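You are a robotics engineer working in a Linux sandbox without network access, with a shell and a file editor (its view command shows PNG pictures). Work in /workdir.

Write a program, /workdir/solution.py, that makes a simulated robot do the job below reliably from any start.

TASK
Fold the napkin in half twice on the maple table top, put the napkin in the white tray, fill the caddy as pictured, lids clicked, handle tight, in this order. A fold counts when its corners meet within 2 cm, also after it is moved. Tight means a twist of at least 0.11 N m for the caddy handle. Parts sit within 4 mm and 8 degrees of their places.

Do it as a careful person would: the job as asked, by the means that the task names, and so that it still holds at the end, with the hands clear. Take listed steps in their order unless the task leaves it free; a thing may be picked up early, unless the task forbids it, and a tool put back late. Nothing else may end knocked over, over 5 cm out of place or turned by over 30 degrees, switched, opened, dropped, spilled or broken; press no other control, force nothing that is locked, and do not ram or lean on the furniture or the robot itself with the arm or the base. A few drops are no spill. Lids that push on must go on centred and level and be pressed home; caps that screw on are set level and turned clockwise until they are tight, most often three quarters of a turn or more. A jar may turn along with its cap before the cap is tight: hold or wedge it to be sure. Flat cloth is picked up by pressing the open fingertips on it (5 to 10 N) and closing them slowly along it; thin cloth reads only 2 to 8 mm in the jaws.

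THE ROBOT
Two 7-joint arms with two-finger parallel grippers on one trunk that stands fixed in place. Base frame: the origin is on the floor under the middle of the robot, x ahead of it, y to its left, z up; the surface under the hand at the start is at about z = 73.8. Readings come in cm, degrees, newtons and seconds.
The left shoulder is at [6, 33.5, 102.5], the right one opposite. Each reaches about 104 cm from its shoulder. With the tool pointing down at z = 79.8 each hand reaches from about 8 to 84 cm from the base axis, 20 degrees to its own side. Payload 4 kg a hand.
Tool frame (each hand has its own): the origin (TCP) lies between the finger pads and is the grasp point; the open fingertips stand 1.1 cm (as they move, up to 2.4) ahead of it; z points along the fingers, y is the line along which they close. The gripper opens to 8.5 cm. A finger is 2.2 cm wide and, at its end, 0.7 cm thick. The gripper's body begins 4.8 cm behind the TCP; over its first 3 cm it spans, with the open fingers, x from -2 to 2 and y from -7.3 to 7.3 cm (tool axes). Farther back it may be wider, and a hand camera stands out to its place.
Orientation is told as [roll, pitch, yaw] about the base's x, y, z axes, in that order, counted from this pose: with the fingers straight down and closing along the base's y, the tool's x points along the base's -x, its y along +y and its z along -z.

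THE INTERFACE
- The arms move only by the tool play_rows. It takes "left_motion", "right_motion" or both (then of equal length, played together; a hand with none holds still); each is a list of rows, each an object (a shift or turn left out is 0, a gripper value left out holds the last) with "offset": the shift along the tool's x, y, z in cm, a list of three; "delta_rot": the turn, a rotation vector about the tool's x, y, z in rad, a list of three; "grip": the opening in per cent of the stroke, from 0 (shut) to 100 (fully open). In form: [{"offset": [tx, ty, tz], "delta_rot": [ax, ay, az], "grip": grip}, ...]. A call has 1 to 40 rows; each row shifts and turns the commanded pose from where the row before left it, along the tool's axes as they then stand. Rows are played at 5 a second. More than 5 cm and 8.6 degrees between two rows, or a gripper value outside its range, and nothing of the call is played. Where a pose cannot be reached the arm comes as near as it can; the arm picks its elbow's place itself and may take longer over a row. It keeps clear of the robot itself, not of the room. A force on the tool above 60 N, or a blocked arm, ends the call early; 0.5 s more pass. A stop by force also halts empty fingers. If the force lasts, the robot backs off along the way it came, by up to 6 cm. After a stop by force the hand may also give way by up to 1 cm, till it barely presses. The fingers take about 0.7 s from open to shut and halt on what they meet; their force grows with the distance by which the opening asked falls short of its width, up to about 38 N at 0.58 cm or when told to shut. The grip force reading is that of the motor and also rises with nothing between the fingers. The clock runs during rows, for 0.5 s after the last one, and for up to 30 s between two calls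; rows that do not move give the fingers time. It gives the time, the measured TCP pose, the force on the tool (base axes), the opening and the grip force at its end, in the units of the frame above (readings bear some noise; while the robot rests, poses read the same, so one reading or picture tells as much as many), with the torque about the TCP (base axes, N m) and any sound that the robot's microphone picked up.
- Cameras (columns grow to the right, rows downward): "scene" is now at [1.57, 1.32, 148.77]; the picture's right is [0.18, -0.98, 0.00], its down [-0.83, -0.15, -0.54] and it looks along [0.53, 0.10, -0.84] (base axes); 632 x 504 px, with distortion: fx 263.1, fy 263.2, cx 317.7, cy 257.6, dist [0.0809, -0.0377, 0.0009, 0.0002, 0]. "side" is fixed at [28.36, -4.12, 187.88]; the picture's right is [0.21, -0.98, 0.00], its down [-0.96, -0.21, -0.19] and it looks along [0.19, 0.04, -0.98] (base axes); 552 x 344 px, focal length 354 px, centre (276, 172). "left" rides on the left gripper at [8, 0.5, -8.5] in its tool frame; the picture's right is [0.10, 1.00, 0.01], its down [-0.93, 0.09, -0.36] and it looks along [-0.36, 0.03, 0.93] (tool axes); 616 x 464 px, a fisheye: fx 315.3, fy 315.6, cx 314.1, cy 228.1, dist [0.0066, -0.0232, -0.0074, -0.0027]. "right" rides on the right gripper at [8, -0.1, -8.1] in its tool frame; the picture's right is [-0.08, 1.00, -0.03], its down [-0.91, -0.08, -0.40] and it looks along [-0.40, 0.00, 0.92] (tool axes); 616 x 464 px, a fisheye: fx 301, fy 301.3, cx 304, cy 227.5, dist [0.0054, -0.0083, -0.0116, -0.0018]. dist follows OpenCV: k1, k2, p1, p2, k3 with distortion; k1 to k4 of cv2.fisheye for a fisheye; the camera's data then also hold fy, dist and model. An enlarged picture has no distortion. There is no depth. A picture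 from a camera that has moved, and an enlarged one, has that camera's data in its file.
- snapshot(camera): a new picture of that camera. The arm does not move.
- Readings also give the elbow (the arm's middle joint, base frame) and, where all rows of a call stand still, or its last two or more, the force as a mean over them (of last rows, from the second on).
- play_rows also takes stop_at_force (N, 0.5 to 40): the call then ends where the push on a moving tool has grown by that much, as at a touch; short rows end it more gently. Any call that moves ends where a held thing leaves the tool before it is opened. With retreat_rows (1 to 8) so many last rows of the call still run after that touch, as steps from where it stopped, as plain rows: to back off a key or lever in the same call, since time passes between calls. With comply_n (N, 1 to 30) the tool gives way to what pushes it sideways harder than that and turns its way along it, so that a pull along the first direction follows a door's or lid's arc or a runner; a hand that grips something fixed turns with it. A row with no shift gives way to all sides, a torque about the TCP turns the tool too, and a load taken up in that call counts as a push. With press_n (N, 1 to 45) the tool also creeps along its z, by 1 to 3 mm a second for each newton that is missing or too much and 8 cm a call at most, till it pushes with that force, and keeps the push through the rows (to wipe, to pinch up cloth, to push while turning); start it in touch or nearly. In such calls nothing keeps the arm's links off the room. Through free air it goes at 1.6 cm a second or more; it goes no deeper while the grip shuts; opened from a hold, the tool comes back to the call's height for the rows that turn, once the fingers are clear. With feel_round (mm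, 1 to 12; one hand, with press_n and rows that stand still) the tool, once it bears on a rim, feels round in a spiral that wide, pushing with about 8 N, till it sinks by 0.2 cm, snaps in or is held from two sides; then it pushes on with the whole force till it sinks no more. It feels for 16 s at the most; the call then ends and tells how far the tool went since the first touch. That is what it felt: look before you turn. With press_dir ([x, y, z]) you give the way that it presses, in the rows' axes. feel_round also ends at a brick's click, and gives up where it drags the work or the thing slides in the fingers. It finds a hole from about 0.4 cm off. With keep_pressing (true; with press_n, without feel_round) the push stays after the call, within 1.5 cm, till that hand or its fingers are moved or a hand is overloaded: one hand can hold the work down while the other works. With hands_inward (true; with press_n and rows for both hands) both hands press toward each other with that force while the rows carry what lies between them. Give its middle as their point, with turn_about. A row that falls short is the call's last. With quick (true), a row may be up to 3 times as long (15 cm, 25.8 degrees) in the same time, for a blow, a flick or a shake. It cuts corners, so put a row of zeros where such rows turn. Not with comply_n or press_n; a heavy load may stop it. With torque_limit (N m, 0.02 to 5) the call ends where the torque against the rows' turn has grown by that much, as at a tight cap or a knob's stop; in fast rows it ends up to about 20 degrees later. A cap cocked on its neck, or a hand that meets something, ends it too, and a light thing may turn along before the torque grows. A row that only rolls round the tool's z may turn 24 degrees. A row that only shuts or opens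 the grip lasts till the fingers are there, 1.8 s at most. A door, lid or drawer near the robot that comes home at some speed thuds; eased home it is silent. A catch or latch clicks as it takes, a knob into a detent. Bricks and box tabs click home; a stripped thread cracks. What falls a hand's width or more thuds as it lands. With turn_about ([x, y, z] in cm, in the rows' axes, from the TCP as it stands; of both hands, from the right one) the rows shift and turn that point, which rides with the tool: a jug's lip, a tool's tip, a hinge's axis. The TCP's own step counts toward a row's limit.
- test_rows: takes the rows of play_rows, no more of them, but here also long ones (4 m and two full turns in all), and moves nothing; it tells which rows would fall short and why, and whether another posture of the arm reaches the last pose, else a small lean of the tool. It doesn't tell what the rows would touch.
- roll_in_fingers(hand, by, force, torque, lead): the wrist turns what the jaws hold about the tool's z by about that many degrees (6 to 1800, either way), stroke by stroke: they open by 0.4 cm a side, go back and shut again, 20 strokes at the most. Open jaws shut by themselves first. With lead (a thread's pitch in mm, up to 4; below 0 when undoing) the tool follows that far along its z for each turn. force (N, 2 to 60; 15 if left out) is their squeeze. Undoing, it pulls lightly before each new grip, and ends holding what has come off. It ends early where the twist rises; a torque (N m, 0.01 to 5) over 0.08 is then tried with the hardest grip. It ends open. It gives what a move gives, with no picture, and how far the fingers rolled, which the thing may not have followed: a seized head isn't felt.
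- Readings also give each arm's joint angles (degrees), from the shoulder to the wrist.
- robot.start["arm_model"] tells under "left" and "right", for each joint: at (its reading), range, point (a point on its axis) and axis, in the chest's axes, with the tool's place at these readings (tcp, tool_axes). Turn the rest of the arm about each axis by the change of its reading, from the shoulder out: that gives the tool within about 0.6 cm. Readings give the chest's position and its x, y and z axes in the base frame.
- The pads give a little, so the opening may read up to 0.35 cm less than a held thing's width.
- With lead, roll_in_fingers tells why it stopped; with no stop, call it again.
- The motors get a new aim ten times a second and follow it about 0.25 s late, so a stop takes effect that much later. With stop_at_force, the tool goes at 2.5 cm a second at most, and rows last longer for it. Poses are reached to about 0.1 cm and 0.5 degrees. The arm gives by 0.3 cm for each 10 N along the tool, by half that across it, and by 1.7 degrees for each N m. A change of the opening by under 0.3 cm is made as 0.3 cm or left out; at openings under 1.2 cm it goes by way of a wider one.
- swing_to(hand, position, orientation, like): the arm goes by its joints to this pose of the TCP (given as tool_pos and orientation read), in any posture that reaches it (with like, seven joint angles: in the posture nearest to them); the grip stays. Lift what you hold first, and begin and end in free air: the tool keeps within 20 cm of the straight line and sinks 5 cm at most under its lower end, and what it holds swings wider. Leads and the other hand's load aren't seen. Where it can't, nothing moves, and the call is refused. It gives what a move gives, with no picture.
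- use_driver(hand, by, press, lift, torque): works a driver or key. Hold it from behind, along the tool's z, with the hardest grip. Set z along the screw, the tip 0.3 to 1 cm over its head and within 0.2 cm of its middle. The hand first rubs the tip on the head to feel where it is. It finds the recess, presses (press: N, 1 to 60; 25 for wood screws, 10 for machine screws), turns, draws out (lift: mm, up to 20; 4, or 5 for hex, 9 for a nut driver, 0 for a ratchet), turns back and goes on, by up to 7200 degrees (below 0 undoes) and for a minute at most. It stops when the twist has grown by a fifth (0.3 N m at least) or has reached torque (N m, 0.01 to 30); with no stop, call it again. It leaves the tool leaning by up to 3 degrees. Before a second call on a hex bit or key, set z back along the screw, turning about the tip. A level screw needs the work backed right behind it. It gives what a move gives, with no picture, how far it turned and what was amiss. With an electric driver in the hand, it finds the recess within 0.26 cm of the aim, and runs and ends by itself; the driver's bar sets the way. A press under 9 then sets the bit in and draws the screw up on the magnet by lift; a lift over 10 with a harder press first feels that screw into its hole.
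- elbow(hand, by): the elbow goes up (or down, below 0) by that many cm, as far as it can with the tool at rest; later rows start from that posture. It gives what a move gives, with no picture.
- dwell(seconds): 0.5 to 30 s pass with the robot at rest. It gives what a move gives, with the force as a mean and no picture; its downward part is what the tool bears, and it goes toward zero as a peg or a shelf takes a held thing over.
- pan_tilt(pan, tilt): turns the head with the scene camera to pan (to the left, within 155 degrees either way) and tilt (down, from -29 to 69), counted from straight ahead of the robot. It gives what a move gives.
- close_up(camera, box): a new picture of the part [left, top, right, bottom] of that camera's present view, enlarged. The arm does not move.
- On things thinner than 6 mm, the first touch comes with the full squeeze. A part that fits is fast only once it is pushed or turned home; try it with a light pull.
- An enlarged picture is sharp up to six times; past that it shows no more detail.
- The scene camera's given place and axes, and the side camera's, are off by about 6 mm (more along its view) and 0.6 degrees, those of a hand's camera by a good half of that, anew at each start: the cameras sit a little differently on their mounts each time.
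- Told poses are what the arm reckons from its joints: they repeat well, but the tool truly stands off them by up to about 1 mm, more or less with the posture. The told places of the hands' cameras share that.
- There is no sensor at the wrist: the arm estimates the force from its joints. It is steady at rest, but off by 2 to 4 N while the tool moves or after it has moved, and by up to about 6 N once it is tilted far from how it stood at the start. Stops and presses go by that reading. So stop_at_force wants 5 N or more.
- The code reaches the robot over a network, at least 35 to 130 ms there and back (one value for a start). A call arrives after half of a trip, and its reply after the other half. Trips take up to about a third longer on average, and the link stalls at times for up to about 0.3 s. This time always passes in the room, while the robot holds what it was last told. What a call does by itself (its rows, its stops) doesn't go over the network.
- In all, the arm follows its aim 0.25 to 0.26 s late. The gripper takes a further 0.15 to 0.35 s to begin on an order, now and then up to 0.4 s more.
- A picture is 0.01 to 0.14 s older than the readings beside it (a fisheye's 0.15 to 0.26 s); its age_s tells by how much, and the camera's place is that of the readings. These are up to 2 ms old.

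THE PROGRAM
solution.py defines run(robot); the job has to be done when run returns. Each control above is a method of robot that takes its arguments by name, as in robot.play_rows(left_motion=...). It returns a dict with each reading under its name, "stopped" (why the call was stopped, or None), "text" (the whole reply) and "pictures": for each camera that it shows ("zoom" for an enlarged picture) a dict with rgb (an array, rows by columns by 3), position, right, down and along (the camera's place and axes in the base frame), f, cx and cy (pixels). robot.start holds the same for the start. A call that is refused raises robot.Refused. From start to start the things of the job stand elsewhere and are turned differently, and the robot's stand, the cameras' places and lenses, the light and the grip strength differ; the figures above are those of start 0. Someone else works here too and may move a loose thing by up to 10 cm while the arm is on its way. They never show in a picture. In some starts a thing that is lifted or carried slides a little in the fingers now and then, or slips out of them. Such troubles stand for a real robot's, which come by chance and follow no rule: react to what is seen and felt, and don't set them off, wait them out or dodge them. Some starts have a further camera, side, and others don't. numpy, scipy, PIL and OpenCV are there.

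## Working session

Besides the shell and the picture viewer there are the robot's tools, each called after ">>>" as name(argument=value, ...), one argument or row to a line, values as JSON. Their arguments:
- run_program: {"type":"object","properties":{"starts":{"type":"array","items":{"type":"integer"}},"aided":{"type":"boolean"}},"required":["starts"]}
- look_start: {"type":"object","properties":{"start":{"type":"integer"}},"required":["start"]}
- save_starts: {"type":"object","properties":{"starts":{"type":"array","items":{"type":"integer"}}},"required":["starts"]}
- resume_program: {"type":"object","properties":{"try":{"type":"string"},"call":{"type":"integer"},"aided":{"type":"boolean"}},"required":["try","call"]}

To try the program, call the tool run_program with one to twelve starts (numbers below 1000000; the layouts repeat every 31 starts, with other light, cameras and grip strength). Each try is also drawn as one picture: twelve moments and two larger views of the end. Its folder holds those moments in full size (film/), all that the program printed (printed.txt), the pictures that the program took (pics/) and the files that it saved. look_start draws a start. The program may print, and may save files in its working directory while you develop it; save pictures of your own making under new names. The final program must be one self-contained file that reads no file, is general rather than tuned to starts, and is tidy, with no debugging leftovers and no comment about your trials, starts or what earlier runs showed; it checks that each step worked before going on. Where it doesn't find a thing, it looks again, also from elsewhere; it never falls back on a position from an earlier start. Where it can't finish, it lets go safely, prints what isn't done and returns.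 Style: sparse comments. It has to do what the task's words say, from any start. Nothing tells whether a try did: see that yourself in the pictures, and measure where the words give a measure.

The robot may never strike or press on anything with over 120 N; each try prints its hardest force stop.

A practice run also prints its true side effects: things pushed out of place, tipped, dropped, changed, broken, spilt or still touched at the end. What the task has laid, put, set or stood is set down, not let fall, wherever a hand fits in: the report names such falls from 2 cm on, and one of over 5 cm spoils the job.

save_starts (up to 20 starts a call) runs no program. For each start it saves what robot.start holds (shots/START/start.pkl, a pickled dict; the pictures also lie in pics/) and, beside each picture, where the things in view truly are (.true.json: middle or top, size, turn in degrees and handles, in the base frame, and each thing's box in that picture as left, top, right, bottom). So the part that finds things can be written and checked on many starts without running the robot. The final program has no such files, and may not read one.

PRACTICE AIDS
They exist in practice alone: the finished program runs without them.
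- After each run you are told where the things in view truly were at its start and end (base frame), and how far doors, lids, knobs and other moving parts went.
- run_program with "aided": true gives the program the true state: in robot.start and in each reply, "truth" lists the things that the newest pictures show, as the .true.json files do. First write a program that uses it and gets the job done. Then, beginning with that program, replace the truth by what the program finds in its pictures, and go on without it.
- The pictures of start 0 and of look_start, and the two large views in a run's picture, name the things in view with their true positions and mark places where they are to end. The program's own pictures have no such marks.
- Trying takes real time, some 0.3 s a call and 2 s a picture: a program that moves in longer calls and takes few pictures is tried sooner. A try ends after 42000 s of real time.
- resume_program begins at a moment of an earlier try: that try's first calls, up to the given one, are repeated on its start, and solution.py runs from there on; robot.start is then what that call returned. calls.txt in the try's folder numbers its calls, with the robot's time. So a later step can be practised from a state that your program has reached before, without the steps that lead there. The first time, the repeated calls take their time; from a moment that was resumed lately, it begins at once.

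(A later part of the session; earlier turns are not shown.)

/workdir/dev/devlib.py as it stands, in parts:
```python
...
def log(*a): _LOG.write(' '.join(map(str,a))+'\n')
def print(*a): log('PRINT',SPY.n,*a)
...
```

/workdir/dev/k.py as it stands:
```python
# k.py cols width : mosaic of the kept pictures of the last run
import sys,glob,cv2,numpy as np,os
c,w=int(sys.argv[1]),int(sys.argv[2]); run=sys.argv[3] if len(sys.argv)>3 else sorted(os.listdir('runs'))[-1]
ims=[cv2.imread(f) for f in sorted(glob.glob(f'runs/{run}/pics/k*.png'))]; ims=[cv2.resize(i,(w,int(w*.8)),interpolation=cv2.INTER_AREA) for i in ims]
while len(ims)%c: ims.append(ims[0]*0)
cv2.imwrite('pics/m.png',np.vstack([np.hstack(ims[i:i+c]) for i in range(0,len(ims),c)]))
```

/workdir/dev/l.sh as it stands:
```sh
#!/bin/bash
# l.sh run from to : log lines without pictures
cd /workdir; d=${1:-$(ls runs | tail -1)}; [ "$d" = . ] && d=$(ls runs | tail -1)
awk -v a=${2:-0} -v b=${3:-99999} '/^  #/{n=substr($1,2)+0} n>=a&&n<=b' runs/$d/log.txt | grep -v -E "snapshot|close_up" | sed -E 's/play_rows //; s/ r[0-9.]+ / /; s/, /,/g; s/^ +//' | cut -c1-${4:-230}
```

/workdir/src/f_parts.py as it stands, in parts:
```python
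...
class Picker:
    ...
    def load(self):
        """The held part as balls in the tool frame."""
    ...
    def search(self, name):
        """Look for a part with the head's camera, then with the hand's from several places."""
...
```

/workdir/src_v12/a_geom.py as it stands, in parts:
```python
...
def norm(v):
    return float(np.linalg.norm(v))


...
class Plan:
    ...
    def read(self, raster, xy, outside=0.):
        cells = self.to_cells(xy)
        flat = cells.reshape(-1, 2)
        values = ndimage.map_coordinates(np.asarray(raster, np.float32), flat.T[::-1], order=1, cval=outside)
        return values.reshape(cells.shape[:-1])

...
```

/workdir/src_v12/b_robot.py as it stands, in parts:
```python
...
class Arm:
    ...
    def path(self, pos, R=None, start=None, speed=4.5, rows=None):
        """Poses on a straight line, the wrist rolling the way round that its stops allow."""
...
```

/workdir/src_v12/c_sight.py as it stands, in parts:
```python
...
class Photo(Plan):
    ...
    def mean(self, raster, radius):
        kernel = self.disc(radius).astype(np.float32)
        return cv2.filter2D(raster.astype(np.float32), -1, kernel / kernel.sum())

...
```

>>> resume_program(
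  try="120_start6",
  call=181,
  aided=true,
)

```text
start 6: the program ran to its end; ended at 448 s after 48 calls; force stops 0; side effects: none; picture: runs/121_start6/film.png
truly, at the start (base frame, cm): napkin middle [58.9, 5.9, 75.9], its own corners [[52.3, 17.0, 74.8], [53.7, 6.8, 73.4], [70.4, -3.4, 73.4], [56.5, 7.3, 77.1]], 22% lying open; maple table top top [73.5, 42.6, 73.3], turned -90.0 degrees; tray top [66.1, 30.3, 73.7], turned -80.0 degrees; sprinkle caddy middle [72.4, -17.9, 75.1], turned -84.0 degrees; pink sprinkle shaker middle [50.9, -23.3, 76.3], turned 61.0 degrees; blue sprinkle shaker middle [53.5, -30.8, 76.3], turned 17.0 degrees; yellow sprinkle shaker middle [79.4, -28.9, 76.3], turned 6.0 degrees; purple sprinkle shaker middle [69.3, -34.1, 76.3], turned -74.0 degrees; pink shaker lid middle [59.1, -16.4, 74.0], turned -172.0 degrees; blue shaker lid middle [44.0, -18.3, 74.0], turned -54.0 degrees; yellow shaker lid middle [55.7, -25.9, 74.0], turned 19.0 degrees; purple shaker lid middle [46.3, -33.0, 74.0], turned 26.0 degrees; caddy handle middle [52.4, -5.2, 74.7], turned -102.0 degrees; white tray middle [66.1, 30.3, 74.3], turned -80.0 degrees
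truly, at the end (base frame, cm): napkin middle [66.3, 30.1, 74.0], its own corners [[73.0, 38.6, 73.8], [72.8, 38.9, 73.8], [72.6, 38.2, 74.4], [72.2, 39.1, 74.3]], 26% lying open; maple table top top [73.5, 42.6, 73.3], turned -90.0 degrees; tray top [66.6, 30.5, 73.7], turned -78.0 degrees; sprinkle caddy middle [72.4, -17.9, 75.1], turned -84.0 degrees; pink sprinkle shaker middle [50.9, -23.3, 76.3], turned 61.0 degrees; blue sprinkle shaker middle [53.5, -30.8, 76.3], turned 17.0 degrees; yellow sprinkle shaker middle [79.4, -28.9, 76.3], turned 6.0 degrees; purple sprinkle shaker middle [69.3, -34.1, 76.3], turned -74.0 degrees; pink shaker lid middle [62.2, -31.1, 74.0], turned 178.0 degrees; blue shaker lid middle [44.0, -18.3, 74.0], turned -54.0 degrees; yellow shaker lid middle [55.7, -25.9, 74.0], turned 19.0 degrees; purple shaker lid middle [46.3, -33.0, 74.0], turned 26.0 degrees; caddy handle middle [59.8, -22.4, 74.7], turned -148.0 degrees; white pack middle [45.7, 54.7, 74.4], turned -105.0 degrees; pink pack middle [51.6, 63.5, 74.4], turned -88.0 degrees; pink pretzel box left front ear middle [49.0, 77.5, 73.4], turned to -0.0 degrees (shut 90.0, open 0.0)
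truly, parts that move: pink pretzel box left front ear turns from 90 (shut) to 0 (open) degrees: -0 at the start, -0 to -0 on the way, -0 at the end
```

```bash
cd /workdir && d=$(ls -d runs/* | sort -V | tail -1); echo $d; grep -v '^  #' $d/log.txt | cut -c1-200; python3 dev/k.py 4 315
```

```text
runs/121_start6
place Turner left 59 19
place Tower left 43 119
NAP 20 call 193 0.27 -2.7,43.4,-0.5 -2.9,43.1,-0.6 -2.4,43.6,0.2 -3.0,42.5,0.0 near [0.4 0.4 0.8 0.9] spread 1.3
packet [[-3.2, 42.9], [4.0, 28.2]] [ 16.44  16.57 273.62   0.89]
place Tower left 43 119
  beneath -1.1,42.9,3.4 -1.2,42.4,3.2 -1.0,43.2,3.9 -1.7,42.0,3.6 g 6.05 6.02 call 202
  taken -1.2,40.5,1.0: -0.9,43.7,2.7 -1.3,43.1,2.3 -0.5,43.1,4.5 -1.2,43.1,2.4 g 0.26 6.02 call 204
track 107 0 [[-1.0, 40.0], [15.0, 56.0], [31.0, 79.0]] [-103. -106.]
tow 18 [50.08 14.57  1.96] [66.45 30.26] [('tray', None), ('white tray', [66.6, 30.5, 74.3])]
tow 24 [54.99 16.02  4.06] [66.45 30.25] [('tray', None), ('white tray', [66.6, 30.5, 74.3])]
tow 30 [58.32 21.43  3.9 ] [66.45 30.25] [('tray', None), ('white tray', [66.6, 30.5, 74.3])]
tow 36 [61.73 26.98  4.07] [66.45 30.26] [('tray', None), ('white tray', [66.6, 30.5, 74.3])]
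tow 42 [64.93 32.46  4.  ] [66.85 28.43] [('tray', None), ('white tray', [66.6, 30.5, 74.3])]
tow 48 [68.83 37.42  2.27] [66.45 30.25] [('tray', None), ('white tray', [66.6, 30.5, 74.3])]
tow 54 [69.35 38.11  1.81] [66.44 30.26] [('tray', None), ('white tray', [66.6, 30.5, 74.3])]
NAP 21 call 228 0.26 34.1,79.7,0.4 33.9,80.0,0.4 33.7,79.3,1.0 33.4,80.2,0.9 near [0.4 0.4 0.8 0.8] spread 1.1
packet [[18.4, 77.9], [20.8, 61.8]] [ 16.29  15.39 226.08   0.81]
```

View /workdir/pics/m.png

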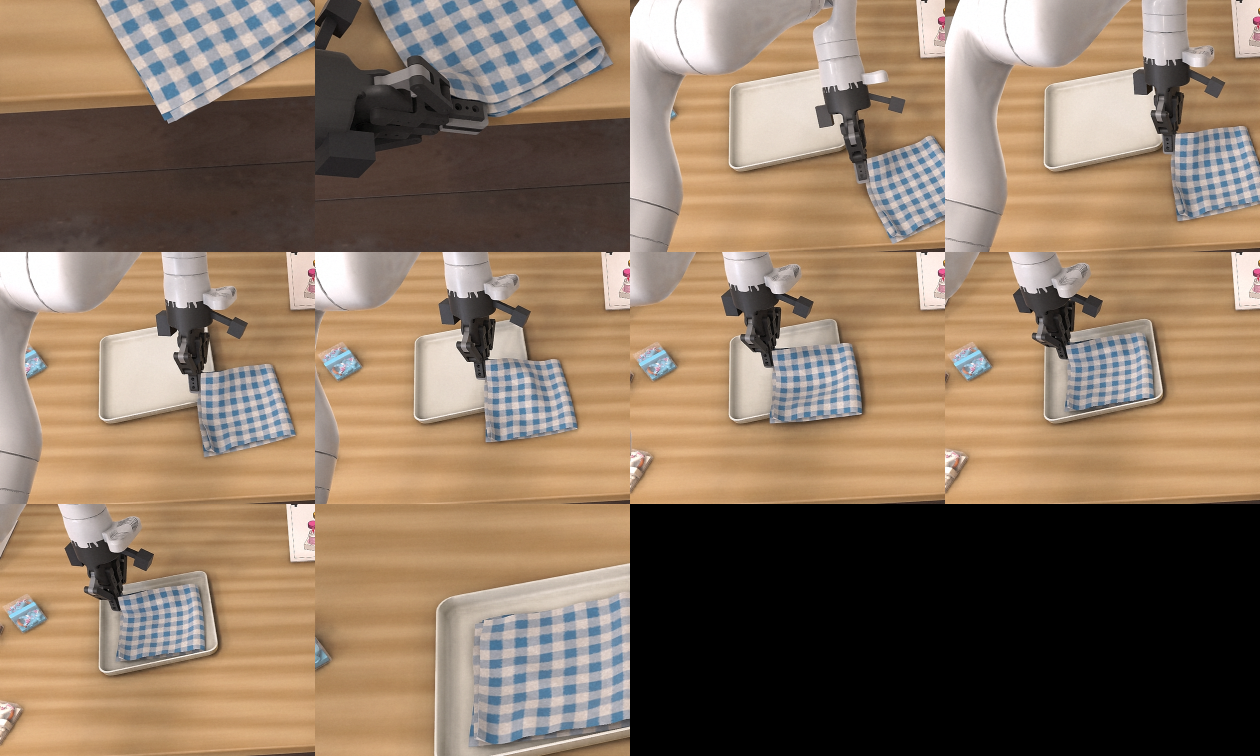

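```bash
cd /workdir && cat > dev/f2.py <<'E'
# offsets of corners after fold 2 in the strip frame (along: toward the far end, across: toward the crease)
import glob,re,sys,os,numpy as np
np.set_printoptions(precision=1,suppress=True,linewidth=200,sign=' ')
C=lambda l:np.array([[float(v) for v in m] for m in re.findall(r'(-?[\d.]+),(-?[\d.]+),(-?[\d.]+)',l)][-4:])
for d in sorted(glob.glob('runs/*_start*'),key=lambda d:int(d[5:].split('_')[0])):
    n=int(d.split('/')[1].split('_')[0])
    if n<int(sys.argv[1]) or not os.path.exists(d+'/log.txt'): continue
    L=[l for l in open(d+'/log.txt').read().split('\n') if not l.startswith('  #')]
    for i,l in enumerate(L):
        if l.startswith('  over'):
            j=max(k for k in range(i) if L[k].startswith('  beneath'))
            pre=C(next(x for x in L[j::-1] if x.startswith('NAP ')))
            posts=[]
            for x in L[i:]:
                if x.startswith('NAP '):
                    if len(C(x))<4 or np.ptp(C(x),axis=0).max()>9: break
                    posts.append(C(x))
            if not posts or len(pre)<4: print(d,'bad'); continue
            post=posts[0]; moved=np.linalg.norm(post-pre,axis=1)>10
            u=(pre[~moved].mean(0)-pre[moved].mean(0))[:2]; u/=np.linalg.norm(u); v=np.array([u[1],-u[0]]); v*=np.sign(v[0])
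            dn=C(next((x for x in L[j::-1] if x.startswith('  half')),''))
            top=dn[:,0]>10 if len(dn)==4 else np.array([1,0,0,1],bool)
            order=[np.flatnonzero((moved==m)&(top==t))[0] for m,t in((0,0),(0,1),(1,1),(1,0))] if (moved&top).sum()==1 else np.argsort(moved)
            f=lambda c:' '.join('%4.1f,%4.1f'%((p-c[order[0]])[:2]@u,(p-c[order[0]])[:2]@v) for p in c[order[1:]])
            sp=lambda c:'%.1f'%np.linalg.norm(c[:,None]-c,axis=2).max()
            pull=next(x for x in L[j:] if x.startswith('pull'))
            print(d[5:].replace('_start','/').ljust(7),pull[5:],'over',f(C(l)),'| after',f(post),'|',*map(sp,posts))
E
python3 dev/f2.py 100
```

```text
Traceback (most recent call last):
  File "/workdir/dev/f2.py", line 11, in <module>
    j=max(k for k in range(i) if L[k].startswith('  beneath'))
ValueError: max() iterable argument is empty
```

```bash
cd /workdir && sed -i "s/if l.startswith('  over'):/if l.startswith('  over') and any(x.startswith('  beneath') for x in L[:i]) and any(x.startswith('pull') for x in L[:i]):/" dev/f2.py && python3 dev/f2.py 100
```

```text
107/29  0.5 over  0.6, 0.7 -1.6, 1.7 -1.5, 1.5 | after  0.6, 0.5  0.8, 1.3  0.4, 1.5 | 1.6 1.8 2.2
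110/29  0.6 over  0.4, 0.7 -2.6, 0.9 -1.6, 3.1 | after  0.4, 0.7 -1.6, 0.7 -1.5, 2.9 | 3.3 3.5Traceback (most recent call last):
  File "/workdir/dev/f2.py", line 12, in <module>
    pre=C(next(x for x in L[j::-1] if x.startswith('NAP ')))
          ~~~~^^^^^^^^^^^^^^^^^^^^^^^^^^^^^^^^^^^^^^^^^^^^^
StopIteration
```

```bash
cd /workdir && sed -i "s/pre=C(next(x for x in L\[j::-1\] if x.startswith('NAP ')))/pre=C(L[j])/" dev/f2.py && python3 dev/f2.py 100
```

```text
107/29  0.5 over  0.6, 0.8 -1.7, 1.7 -1.6, 1.4 | after  0.6, 0.6  0.7, 1.3  0.3, 1.5 | 1.6 1.8 2.2
110/29  0.6 over  0.4, 0.8 -2.6, 0.9 -1.6, 3.0 | after  0.4, 0.7 -1.6, 0.7 -1.5, 2.9 | 3.3 3.5
runs/112_start29 bad
113/14  0.8 over -0.4, 1.2 -4.4,-0.4 -4.5,-1.5 | after -0.5, 1.1 -2.4, 0.0 -2.3,-0.9 | 2.7 4.7
113/10  0.5 over  0.1, 0.7 -4.3, 2.6 -4.9, 1.7 | after  0.1, 0.7  0.5, 2.9  0.2, 2.3 | 2.9
113/17  0.6 over  0.1, 1.4 -3.1, 1.0 -3.3, 0.5 | after  0.3, 1.2 -0.5, 1.2 -1.3, 0.7 | 1.8
113/3   1.0 over -0.7, 1.7 -4.1, 0.8 -4.4,-0.2 | after -0.5, 1.7 -2.0, 1.0 -2.9, 0.0 | 3.0 3.2
114/3   0.2 over -0.3,-0.0 -2.8,-0.1 -2.9,-0.2 | after -0.2, 0.0 -0.0,-0.1 -0.6,-0.1 | 0.7 1.8 0.8
115/10  0.1 over  0.4,-0.1 -2.4, 0.1 -2.6,-0.1 | after  0.3,-0.2  0.6, 0.5 -0.5, 0.3 | 1.1 1.2 1.2 1.0
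115/14  0.7 over -0.6, 0.1 -2.9,-0.4 -3.1,-0.5 | after -0.6, 0.1 -0.9, 0.2 -1.4, 0.2 | 1.6 2.0 1.3
115/5   0.6 over  0.1, 0.7 -2.9,-0.5 -2.8,-0.5 | after -0.0, 0.6 -0.6, 0.1 -0.7, 0.3 | 0.9
115/8   0.6 over -0.2, 0.1 -2.7, 0.3 -2.8, 0.3 | after -0.2, 0.0 -0.0, 0.5 -0.3, 0.5 | 0.8 1.4 0.6
116/0   0.3 over -0.3,-0.2 -2.8, 0.8 -2.5, 0.6 | after -0.3,-0.2 -0.6, 0.7 -0.1, 0.7 | 1.5 1.5 1.7 3.4
116/7   0.8 over  0.1, 0.4 -2.9,-0.6 -2.7,-0.1 | after  0.1, 0.2 -1.0,-0.6 -0.8,-0.2 | 1.3 1.5 1.3
116/26  0.4 over -0.1,-0.1 -3.5,-1.3 -3.5,-0.9 | after -0.1,-0.1 -0.7,-0.9 -1.0,-0.4 | 1.2 1.6 1.2
116/29  0.3 over  0.9, 1.1 -3.3,-0.5 -3.4, 0.1 | after  0.9, 1.0  0.1,-0.0 -0.1, 0.2 | 1.4
120/4   -0.3 over  0.6, 0.5 -1.3, 0.3 -1.3, 0.1 | after  0.6, 0.4  0.7, 0.0  0.5, 0.0 | 0.7 0.8 0.9
120/2   0.5 over -0.1, 0.5 -2.5, 0.2 -2.6, 0.4 | after -0.2, 0.3 -0.5, 0.2 -1.3, 0.0 | 1.6 2.0 1.6
120/6   0.5 over -0.4,-0.0 -2.5, 0.3 -2.9,-0.8 | after -0.2,-0.2  0.4, 0.6 -0.7,-0.2 | 1.3 1.3 1.8
120/16  0.4 over  0.5, 0.3 -2.3,-0.2 -2.1, 0.0 | after  0.5, 0.3 -0.1, 0.3 -0.4, 0.4 | 1.0 1.6 1.4
120/9   0.6 over -0.3, 0.2 -2.9,-0.3 -3.0, 0.1 | after -0.3, 0.1 -0.7,-0.0 -1.4, 0.3 | 1.5 1.9 1.1
120/15  0.4 over  0.5, 0.1 -3.3,-0.4 -3.5,-0.0 | after  0.4, 0.0 -0.8,-0.4 -1.3, 0.0 | 2.0 1.8 1.9 2.4
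```

```bash
cd /workdir && for k in 15 2 9; do grep -E '^NAP|^  (beneath|taken|over)' runs/120_start$k/log.txt | tail -11 | cut -c1-110 | sed -E 's/ (near|g) .*//'; echo; done; python3 - <<'E'
import pickle,glob,cv2,numpy as np
ims=[]
for k in (15,2,9,16):
    fs=sorted(glob.glob(f'/workdir/runs/120_start{k}/corner_*.pkl'),key=lambda f:int(f.split('_')[-1][:-4]))
    for f in (fs[0],fs[-2],fs[-1]):
        d,c=pickle.load(open(f,'rb')); im=cv2.imdecode(d['rgb'],1)[:,:,::-1]; h,w=im.shape[:2]
        im=cv2.resize(im[h//2-110:h//2+110,w//2-140:w//2+140],(420,330)).copy(); cv2.putText(im,f[14:],(5,15),0,0.5,(0,0,255),1); ims.append(im)
cv2.imwrite('/workdir/pics/m.png',np.vstack([np.hstack(ims[i:i+3]) for i in range(0,len(ims),3)]))
E
```

```text
  beneath -1.8,36.7,2.2 -2.5,37.0,2.3 3.1,67.6,0.2 2.9,67.2,0.1
  taken -1.2,38.4,0.9: -1.9,36.6,2.0 -2.4,36.9,2.1 3.1,67.6,0.2 2.9,67.2,0.1
NAP 9 call 128 0.48 -1.1,36.5,2.3 -1.6,36.6,2.3 3.6,67.3,0.1 3.4,66.9,0.1
  over 2.8,64.2,3.3 2.5,64.4,3.1 3.6,68.1,0.2 3.4,67.6,0.1
NAP 10 call 138 0.27 3.0,66.5,1.3 2.7,67.1,0.6 3.3,68.2,0.2 3.2,67.8,0.1
NAP 11 call 147 0.27 -2.3,53.0,0.7 -2.7,53.4,0.5 -2.6,54.7,0.1 -2.4,54.3,-0.1
NAP 12 call 156 0.27 -2.6,53.1,0.7 -2.9,53.5,0.2 -2.9,54.7,-0.2 -2.6,54.3,-0.5
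  beneath -1.3,52.2,3.3 -1.6,52.5,3.4 -1.7,53.6,3.4 -1.2,53.3,2.7
  taken -1.1,52.1,1.0: -1.7,53.1,1.8 -2.0,53.5,2.0 -2.1,54.1,2.3 -1.7,53.6,1.9
NAP 13 call 175 0.27 38.4,81.5,1.4 39.3,81.5,1.2 40.5,80.5,0.9 39.9,80.6,0.6
NAPKIN DONE 383.7

NAP 11 call 160 0.51 -2.3,37.0,-0.4 -2.0,36.8,-0.8 2.1,68.0,0.0 2.8,67.9,0.8
  beneath -0.8,37.4,3.1 -0.4,37.5,2.3 2.1,68.0,0.0 2.8,67.9,0.8
  taken -1.0,38.7,0.9: -1.0,36.8,2.0 -1.0,37.3,1.7 2.1,68.0,0.0 2.8,67.9,0.8
NAP 12 call 175 0.47 -0.2,36.7,2.3 -0.2,37.2,1.9 2.7,67.5,0.0 3.3,67.3,0.8
  over 2.7,65.3,3.2 2.8,65.2,2.9 2.7,67.8,0.0 3.2,67.6,0.8
NAP 13 call 185 0.26 3.0,67.3,0.8 2.7,66.5,1.0 2.8,67.8,0.0 3.1,67.6,0.8
NAP 14 call 195 0.27 -2.6,38.6,0.4 -2.3,37.6,0.8 -2.8,38.9,-0.7 -2.6,38.8,0.4
  beneath -1.5,37.9,3.4 -1.4,36.8,3.3 -1.4,37.7,2.6 -1.4,38.1,3.2
  taken -1.1,36.5,0.9: -1.4,38.8,2.4 -1.0,38.1,2.0 -1.7,38.2,1.9 -1.4,38.9,2.3
NAP 15 call 215 0.27 29.7,84.4,1.0 29.2,83.4,1.3 29.7,84.5,0.4 29.8,84.8,0.8
NAPKIN DONE 489.7

NAP 9 call 139 0.51 2.2,27.6,-0.1 -2.0,58.9,-1.2 -2.3,58.8,-1.0 2.4,27.9,0.0
  beneath 2.2,27.6,-0.1 -1.5,58.7,1.7 -2.1,59.0,2.2 2.4,27.9,0.0
  taken -1.1,57.0,0.8: 2.2,27.6,-0.1 -1.6,58.6,1.3 -2.0,59.1,1.6 2.4,27.9,0.0
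NAP 10 call 155 0.48 2.9,27.9,-0.1 -1.4,58.6,1.7 -1.7,59.1,1.9 3.1,28.2,0.0
  over 2.9,27.9,-0.1 2.6,30.9,2.8 2.2,30.7,2.9 3.1,28.2,0.0
NAP 11 call 165 0.26 2.7,27.8,-0.1 2.8,29.2,0.5 2.6,28.5,0.1 2.8,28.1,0.0
NAP 12 call 175 0.27 -3.4,40.2,-0.8 -2.2,40.8,0.5 -2.8,40.6,-0.4 -3.1,40.2,-0.6
  beneath -1.2,40.2,3.1 -0.6,40.5,3.7 -1.1,40.4,3.8 -1.6,39.9,3.5
  taken -1.1,38.1,0.9: -1.7,40.5,2.3 -0.7,41.3,2.6 -1.3,41.1,2.6 -1.7,40.6,2.4
NAP 13 call 195 0.27 26.8,85.4,0.3 27.5,84.7,0.8 27.2,85.3,0.5 26.8,85.5,0.4
NAPKIN DONE 414.3
```

View /workdir/pics/m.png

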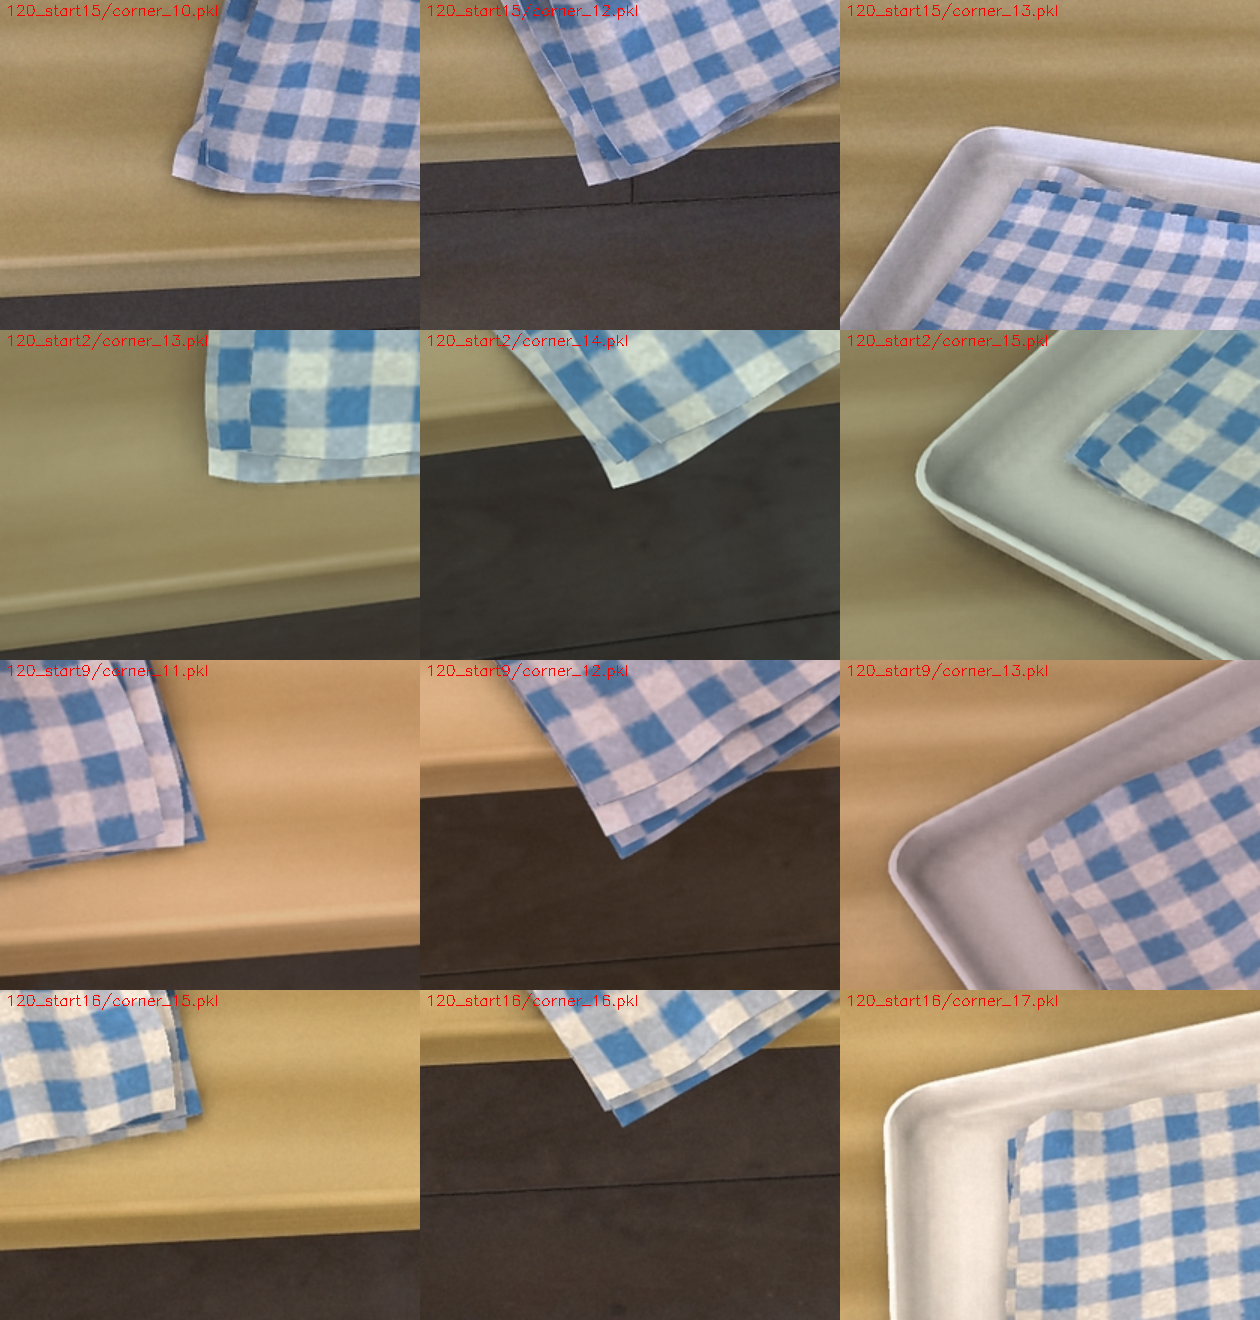

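```bash
cd /workdir && python3 - <<'E'
import glob,re,os,numpy as np
rows=[]
for d in sorted(glob.glob('runs/1[01]?_start*')+glob.glob('runs/120_*')):
    if not os.path.exists(d+'/log.txt'): continue
    L=[l for l in open(d+'/log.txt').read().split('\n') if not l.startswith('  #')]
    for i,l in enumerate(L):
        if l.startswith('packet') and L[i-1].startswith('NAP'):
            v=[float(x) for x in l.split('[')[-1].strip(']').split()]
            if len(v)!=4: continue
            m=re.search(r'near \[(.*)\] spread (.*)',L[i-1]); near=max(map(float,m[1].split())) if m else 9; sp=float(m[2]) if m else 99
            rows.append((v[0]>24,near if v[0]>24 else sp,v,d[5:].replace('_start','/')))
for s in (True,False):
    print('strip' if s else 'square')
    print(' | '.join('%.1f %.1f %.1f f%.2f a%.2f'%(r[1],*r[2][:2],r[2][3],r[2][2]/r[2][0]/r[2][1]) for r in sorted(rows) if r[0]==s and (r[1]>1.35+0.3*(not s) or r[2][3]<0.65)))
E
```

```text
strip
1.1 32.0 16.4 f0.57 a1.02 | 1.1 32.0 16.5 f0.56 a1.01 | 1.1 32.3 16.4 f0.57 a1.01 | 1.2 31.8 16.3 f0.49 a1.01 | 1.4 31.8 16.8 f0.89 a1.01 | 1.4 31.9 16.8 f0.87 a1.00 | 1.4 32.1 16.7 f0.89 a1.00 | 1.4 32.5 16.4 f0.88 a0.99 | 1.5 31.8 17.0 f0.81 a1.01 | 1.5 31.9 16.4 f0.56 a1.01 | 1.5 32.1 16.4 f0.60 a1.00 | 1.7 31.4 17.1 f0.65 a1.01 | 1.7 32.4 16.8 f0.84 a1.00 | 1.7 32.7 16.8 f0.84 a1.00 | 1.8 31.2 16.9 f0.66 a1.01 | 1.8 31.3 16.9 f0.57 a1.02 | 2.4 31.3 16.9 f0.72 a1.01 | 2.5 31.4 16.6 f0.73 a1.02 | 9.0 31.9 16.8 f0.80 a1.01 | 9.0 32.0 16.8 f0.83 a1.01 | 9.0 32.3 16.9 f0.86 a1.00 | 9.0 32.8 16.8 f0.86 a0.99 | 9.0 32.9 16.8 f0.87 a1.00 | 9.0 32.9 16.8 f0.87 a1.00
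square
1.5 16.5 16.9 f0.62 a0.99 | 1.7 17.2 16.6 f0.81 a0.96 | 1.8 14.9 16.6 f0.35 a0.97 | 1.8 16.5 17.7 f0.87 a0.99 | 1.8 16.7 16.5 f0.87 a0.99 | 1.8 16.9 16.4 f0.88 a0.99 | 1.9 16.4 16.9 f0.78 a1.00 | 1.9 16.5 16.6 f0.78 a1.00 | 1.9 16.8 16.5 f0.88 a0.99 | 2.0 16.8 16.7 f0.83 a0.98 | 2.1 16.8 16.8 f0.79 a1.00 | 2.3 17.6 15.3 f0.82 a0.94 | 2.8 16.9 17.4 f0.75 a0.99 | 2.9 16.4 17.9 f0.78 a1.00 | 3.0 17.5 17.2 f0.79 a0.96 | 3.2 18.1 17.1 f0.74 a0.95 | 3.4 18.5 16.9 f0.64 a0.91 | 4.7 17.7 17.0 f0.76 a1.00
```

```bash
cd /workdir && grep -v '^  #' runs/120_start11/log.txt | cut -c1-150 | tail -42; python3 dev/k.py 3 420 120_start11
```

```text
pinched 0 [('right', [15.9, 39.7], 1.01)]
stretched 19.2 -> 31.8 pull 0.8 1
NAP 18 call 307 0.22
NAP 19 call 309 0.22
NAP 20 call 323 0.22
parts 8 0
pinched 3 [('left', [6.4, 56.1], 0.53), ('right', [7.5, 25.8], 0.32)]
stretched 29.9 -> 31.5 pull 0.8 6
NAP 21 call 340 0.22
lengths [26.36 26.39] span 31.5 side [ 16.35 -15.78]
place Turner right 29 19
NAP 22 call 345 0.22
  half 13.3,51.6,0.0 18.6,47.6,0.0 36.5,47.4,0.0 20.4,47.3,5.1 g 0.21 0.21 call 346
  down 13.3,51.6,0.0 18.6,47.6,0.0 36.5,47.4,0.0 20.4,47.3,5.1 g 0.21 0.21 call 348
  opened 13.3,51.6,0.0 18.6,47.6,0.0 36.5,47.4,0.0 20.4,47.3,5.1 g 3.99 3.97 call 351
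slide left 3
NAP 23 call 359 0.22
packet [[2.7, 61.1], [-3.9, 29.9]] [ 31.93  16.84 541.22   0.8 ]
slide left 2
NAP 24 call 366 0.22
packet [[2.6, 61.2], [-3.2, 29.7]] [ 32.03  16.82 542.84   0.83]
  beneath 13.3,51.6,0.0 18.6,47.6,0.0 36.5,47.4,0.0 20.4,47.3,5.1 g 6.01 5.96 call 373
  taken -1.0,31.8,1.0: 13.3,51.6,0.0 18.6,47.6,0.0 36.5,47.4,0.0 20.4,47.3,5.1 g 6.01 0.17 call 375
PRINT 379 the fingers did not catch all of the overhanging corners; looking again
NAP 25 call 382 0.22
packet [[2.5, 61.0], [-2.1, 28.9]] [ 32.34  16.87 545.56   0.86]
place Turner right 29 19
slide left 2
NAP 26 call 389 0.22
packet [[2.6, 61.2], [-2.8, 28.8]] [ 32.84  16.79 547.76   0.86]
  beneath 13.3,51.6,0.0 18.6,47.6,0.0 36.5,47.4,0.0 20.4,47.3,5.1 g 6.01 6.01 call 395
  taken -1.1,31.0,0.9: 13.3,51.6,0.0 18.6,47.6,0.0 36.5,47.4,0.0 20.4,47.3,5.1 g 6.01 0.17 call 397
PRINT 401 the fingers did not catch all of the overhanging corners; looking again
NAP 27 call 404 0.22
packet [[1.2, 59.3], [-3.1, 26.7]] [ 32.88  16.84 551.72   0.87]
place Turner right 29 19
  beneath 13.3,51.6,0.0 18.6,47.6,0.0 36.5,47.4,0.0 20.4,47.3,5.1 g 6.01 5.96 call 410
  taken -1.0,28.9,0.9: 13.3,51.6,0.0 18.6,47.6,0.0 36.5,47.4,0.0 20.4,47.3,5.1 g 6.01 0.17 call 412
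PRINT 416 the fingers did not catch all of the overhanging corners; looking again
NAP 28 call 419 0.22
packet [[0.4, 58.2], [-2.8, 25.4]] [ 32.87  16.82 550.93   0.87]
NAPKIN FAILED the napkin does not lie folded in the tray
```

View /workdir/pics/m.png

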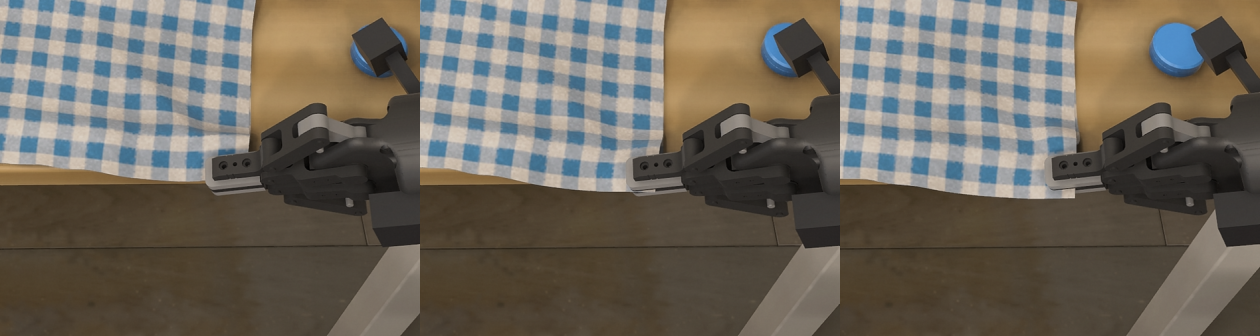

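```bash
cd /workdir && python3 - <<'E'
import glob,re,os,numpy as np
rows=[]
for d in sorted(glob.glob('runs/1[012]?_start*')):
    if not os.path.exists(d+'/log.txt'): continue
    L=open(d+'/log.txt').read().split('\n'); half=None
    for i,l in enumerate(L):
        if l.startswith('  half'): half=re.search(r' g (\S+) (\S+)',l).groups()
        if l.startswith('  taken') and ':' in l:
            c=np.array([[float(v) for v in m] for m in re.findall(r'(-?[\d.]+),(-?[\d.]+),(-?[\d.]+)',l)]); g=list(map(float,re.search(r' g (\S+) (\S+)',l).groups()))
            near=np.linalg.norm(c[1:,:2]-c[0,:2],axis=1)<7
            rows.append((int(near.sum()),int((c[1:,2][near]>0.6).sum()),min(g),d[5:].replace('_start','/')+'LR'[int(np.argmin(g))],half and half[int(np.argmin(g))]))
import itertools
for k,g in itertools.groupby(sorted(rows,key=lambda r:r[:3]),lambda r:r[:2]): print(k,' '.join('%.2f(%s %s)'%r[2:] for r in g))
E
```

```text
(0, 0) 0.00(104/12R None) 0.00(104/12L None) 0.00(104/17R None) 0.00(104/17L None) 0.00(104/23L None) 0.00(104/23L None) 0.00(104/3R None) 0.00(104/3L None) 0.00(104/30R None) 0.00(104/30L None) 0.00(104/4R None) 0.00(104/4L None) 0.00(104/5R None) 0.00(104/5L None) 0.00(104/8R None) 0.00(104/8L None) 0.17(120/11R 0.21) 0.17(120/11R 0.21) 0.17(120/11R 0.21)
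(2, 2) 0.00(113/14L 0.2) 0.00(116/26L 0.2) 0.12(111/29L None) 0.13(113/10L 0.2) 0.15(120/4R 0.2) 0.16(110/29L None) 0.17(115/5R 0.2) 0.19(120/2R 0.19) 0.19(120/6L 0.19) 0.20(107/29L 0.2) 0.20(112/29L None) 0.20(113/14L 0.2) 0.20(113/3R 0.2) 0.20(114/3R 0.2) 0.20(115/10L 0.2) 0.20(115/14L 0.2) 0.20(115/5R 0.2) 0.20(115/8R 0.2) 0.20(116/0L 0.2) 0.20(116/26L 0.2) 0.20(116/29L 0.2) 0.20(116/7L 0.2) 0.20(120/9L 0.2) 0.21(113/17R 0.21) 0.21(120/15R 0.21) 0.21(120/16L 0.21) 0.25(120/4R 0.2)
(4, 3) 0.20(116/0L 0.2)
(4, 4) 0.26(121/6L None) 0.27(116/7L 0.2) 0.27(120/15L 0.21) 0.27(120/16L 0.21) 0.28(107/29L 0.2) 0.28(115/14L 0.2) 0.28(120/2L 0.19) 0.28(120/4L 0.2) 0.29(115/10L 0.2) 0.29(116/26L 0.2) 0.29(120/6L 0.19) 0.31(115/8L 0.17) 0.32(120/9L 0.2) 0.36(114/3L 0.2)
```

```bash
cd /workdir && for r in 120_start4 115_start5 113_start10 110_start29 111_start29 120_start2 120_start15 115_start8; do echo $r; grep -E '^  taken|^packet|^NAP' runs/$r/log.txt | grep -B2 taken | grep -v '^--' | head -6 | sed -E 's/ (near|call [0-9]+$).*//' | cut -c1-120; done 2>&1 | grep -v packet
```

```text
120_start4
NAP 12 call 187 0.51 -2.5,28.0,-0.8 2.2,58.7,0.0 2.8,59.1,0.1 -2.3,28.3,-0.6
  taken -1.1,29.6,0.9: -0.1,27.4,2.1 2.2,58.7,0.0 2.8,59.1,0.1 0.3,27.6,2.2 g 6.0 0.15
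NAP 14 call 209 0.51 -2.5,27.5,-0.6 2.2,58.7,0.0 2.8,59.1,0.1 -2.3,27.7,-0.4
  taken -1.1,29.0,0.9: -1.8,27.5,1.8 2.2,58.7,0.0 2.8,59.1,0.1 -1.7,27.5,1.8 g 6.0 0.25
115_start5
NAP 17 call 239 0.51 -2.3,24.0,-0.4 2.8,54.9,0.5 2.0,55.0,0.1 -2.2,23.7,-0.6
  taken -1.0,25.7,0.8: -0.1,24.1,2.6 2.8,54.9,0.5 2.0,55.0,0.1 -0.2,23.7,1.6 g 3.95 0.17
NAP 19 call 262 0.51 -2.5,23.6,-0.9 2.9,55.0,0.5 2.1,55.1,0.1 -2.1,23.7,-1.5
  taken -1.2,25.3,0.9: -2.4,23.9,1.5 2.9,55.0,0.5 2.1,55.1,0.1 -2.3,23.8,1.4 g 3.95 0.2
113_start10
NAP 15 call 175 0.5 -2.6,56.7,-0.7 -1.5,56.9,0.7 2.8,27.1,0.1 2.0,27.0,-0.0
  taken -1.1,55.0,0.8: 0.0,57.6,1.4 0.1,57.9,1.4 2.8,27.1,0.1 2.0,27.0,-0.0 g 0.13 6.05
110_start29
NAP 20 call 203 0.5 -2.3,57.3,-1.0 2.0,26.7,0.0 2.8,26.6,0.1 -1.7,57.3,-0.4
  taken -2.3,55.2,0.1: -1.9,57.6,1.0 2.0,26.7,0.0 2.9,26.6,0.1 -1.5,57.7,1.0 g 0.16 6.0
111_start29
  taken -2.4,54.8,0.3: -1.7,57.6,1.4 2.0,26.7,0.0 2.8,26.6,0.1 -1.4,57.5,1.6 g 0.12 6.0
120_start2
NAP 11 call 160 0.51 -2.3,37.0,-0.4 -2.0,36.8,-0.8 2.1,68.0,0.0 2.8,67.9,0.8
  taken -1.0,38.7,0.9: -1.0,36.8,2.0 -1.0,37.3,1.7 2.1,68.0,0.0 2.8,67.9,0.8 g 6.01 0.19
NAP 14 call 195 0.27 -2.6,38.6,0.4 -2.3,37.6,0.8 -2.8,38.9,-0.7 -2.6,38.8,0.4
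  taken -1.1,36.5,0.9: -1.4,38.8,2.4 -1.0,38.1,2.0 -1.7,38.2,1.9 -1.4,38.9,2.3 g 0.28 4.5
120_start15
NAP 8 call 112 0.5 -2.3,36.4,-0.9 -2.6,36.9,-0.6 3.1,67.6,0.2 2.9,67.2,0.1
  taken -1.2,38.4,0.9: -1.9,36.6,2.0 -2.4,36.9,2.1 3.1,67.6,0.2 2.9,67.2,0.1 g 6.0 0.21
NAP 12 call 156 0.27 -2.6,53.1,0.7 -2.9,53.5,0.2 -2.9,54.7,-0.2 -2.6,54.3,-0.5
  taken -1.1,52.1,1.0: -1.7,53.1,1.8 -2.0,53.5,2.0 -2.1,54.1,2.3 -1.7,53.6,1.9 g 0.27 4.53
115_start8
NAP 12 call 203 0.51 -2.3,22.9,-0.8 2.0,53.9,-0.0 2.1,53.6,0.1 -2.1,22.4,-0.5
  taken -1.1,24.4,0.9: -1.9,22.8,1.5 2.0,53.9,-0.0 2.1,53.6,0.1 -1.8,22.3,1.7 g 5.99 0.2
NAP 15 call 238 0.26 -2.9,30.8,-0.3 -3.0,30.9,-1.7 -3.2,30.8,-0.9 -2.9,31.1,-0.4
  taken -1.0,28.9,1.1: -2.4,29.4,2.4 -2.1,29.5,2.1 -2.5,29.6,2.5 -2.3,29.7,2.6 g 0.31 4.48
```

```bash
cd /workdir && python3 - <<'E'
import cv2,numpy as np
ims=[]
for f in ('120_start11/pics/k00','120_start11/pics/k01','120_start11/pics/k02','120_start4/pics/k00','120_start4/pics/k01','120_start15/pics/k00'):
    im=cv2.imread(f'runs/{f}.png'); h,w=im.shape[:2]
    ims.append(cv2.resize(im[h//2-110:h//2+90,w//2-150:w//2+130],(420,300)))
cv2.imwrite('pics/m.png',np.vstack([np.hstack(ims[:3]),np.hstack(ims[3:])]))
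E
dev/l.sh 120_start11 393 401 200
```

```text
#393 {'stop_at_force': 10} t674.2 R [34.78,-13.03,75.15] [-65.1,0.1,177.4] F[1.0,-3.6,2.7] g6.01 j[-37,74,-25,130,-79,35,107] 
#394  t679.6 R [35.62,-13.12,79.16] [-64.6,0.2,177.3] F[0.3,0.2,3.0] g6.01 j[-37,66,-27,132,-77,37,100] 
beneath 13.3,51.6,0.0 18.6,47.6,0.0 36.5,47.4,0.0 20.4,47.3,5.1 g 6.01 6.01 call 395
#396  t682.2 R [35.46,-14.76,76.67] [-65.4,-0.2,177.4] F[-0.4,0.8,3.2] g0.17 j[-38,70,-24,129,-72,38,100] 
taken -1.1,31.0,0.9: 13.3,51.6,0.0 18.6,47.6,0.0 36.5,47.4,0.0 20.4,47.3,5.1 g 6.01 0.17 call 397
#399  t683.6 R [35.38,-14.73,76.75] [-65.2,-0.2,177.6] F[-2.3,1.1,2.7] g1.45 j[-38,70,-24,130,-72,38,100] 
#400  t685.4 R [35.35,-18.42,78.38] [-65.1,-0.3,177.6] F[0.6,0.0,1.5] g4.47 j[-41,65,-19,128,-63,44,92] 
#401  t686.4 R [35.3,-18.43,84.4] [-64.9,-0.3,177.6] F[1.1,-2.0,-0.9] g4.47 j[-41,54,-20,131,-61,49,84] 
PRINT 401 the fingers did not catch all of the overhanging corners; looking again
```

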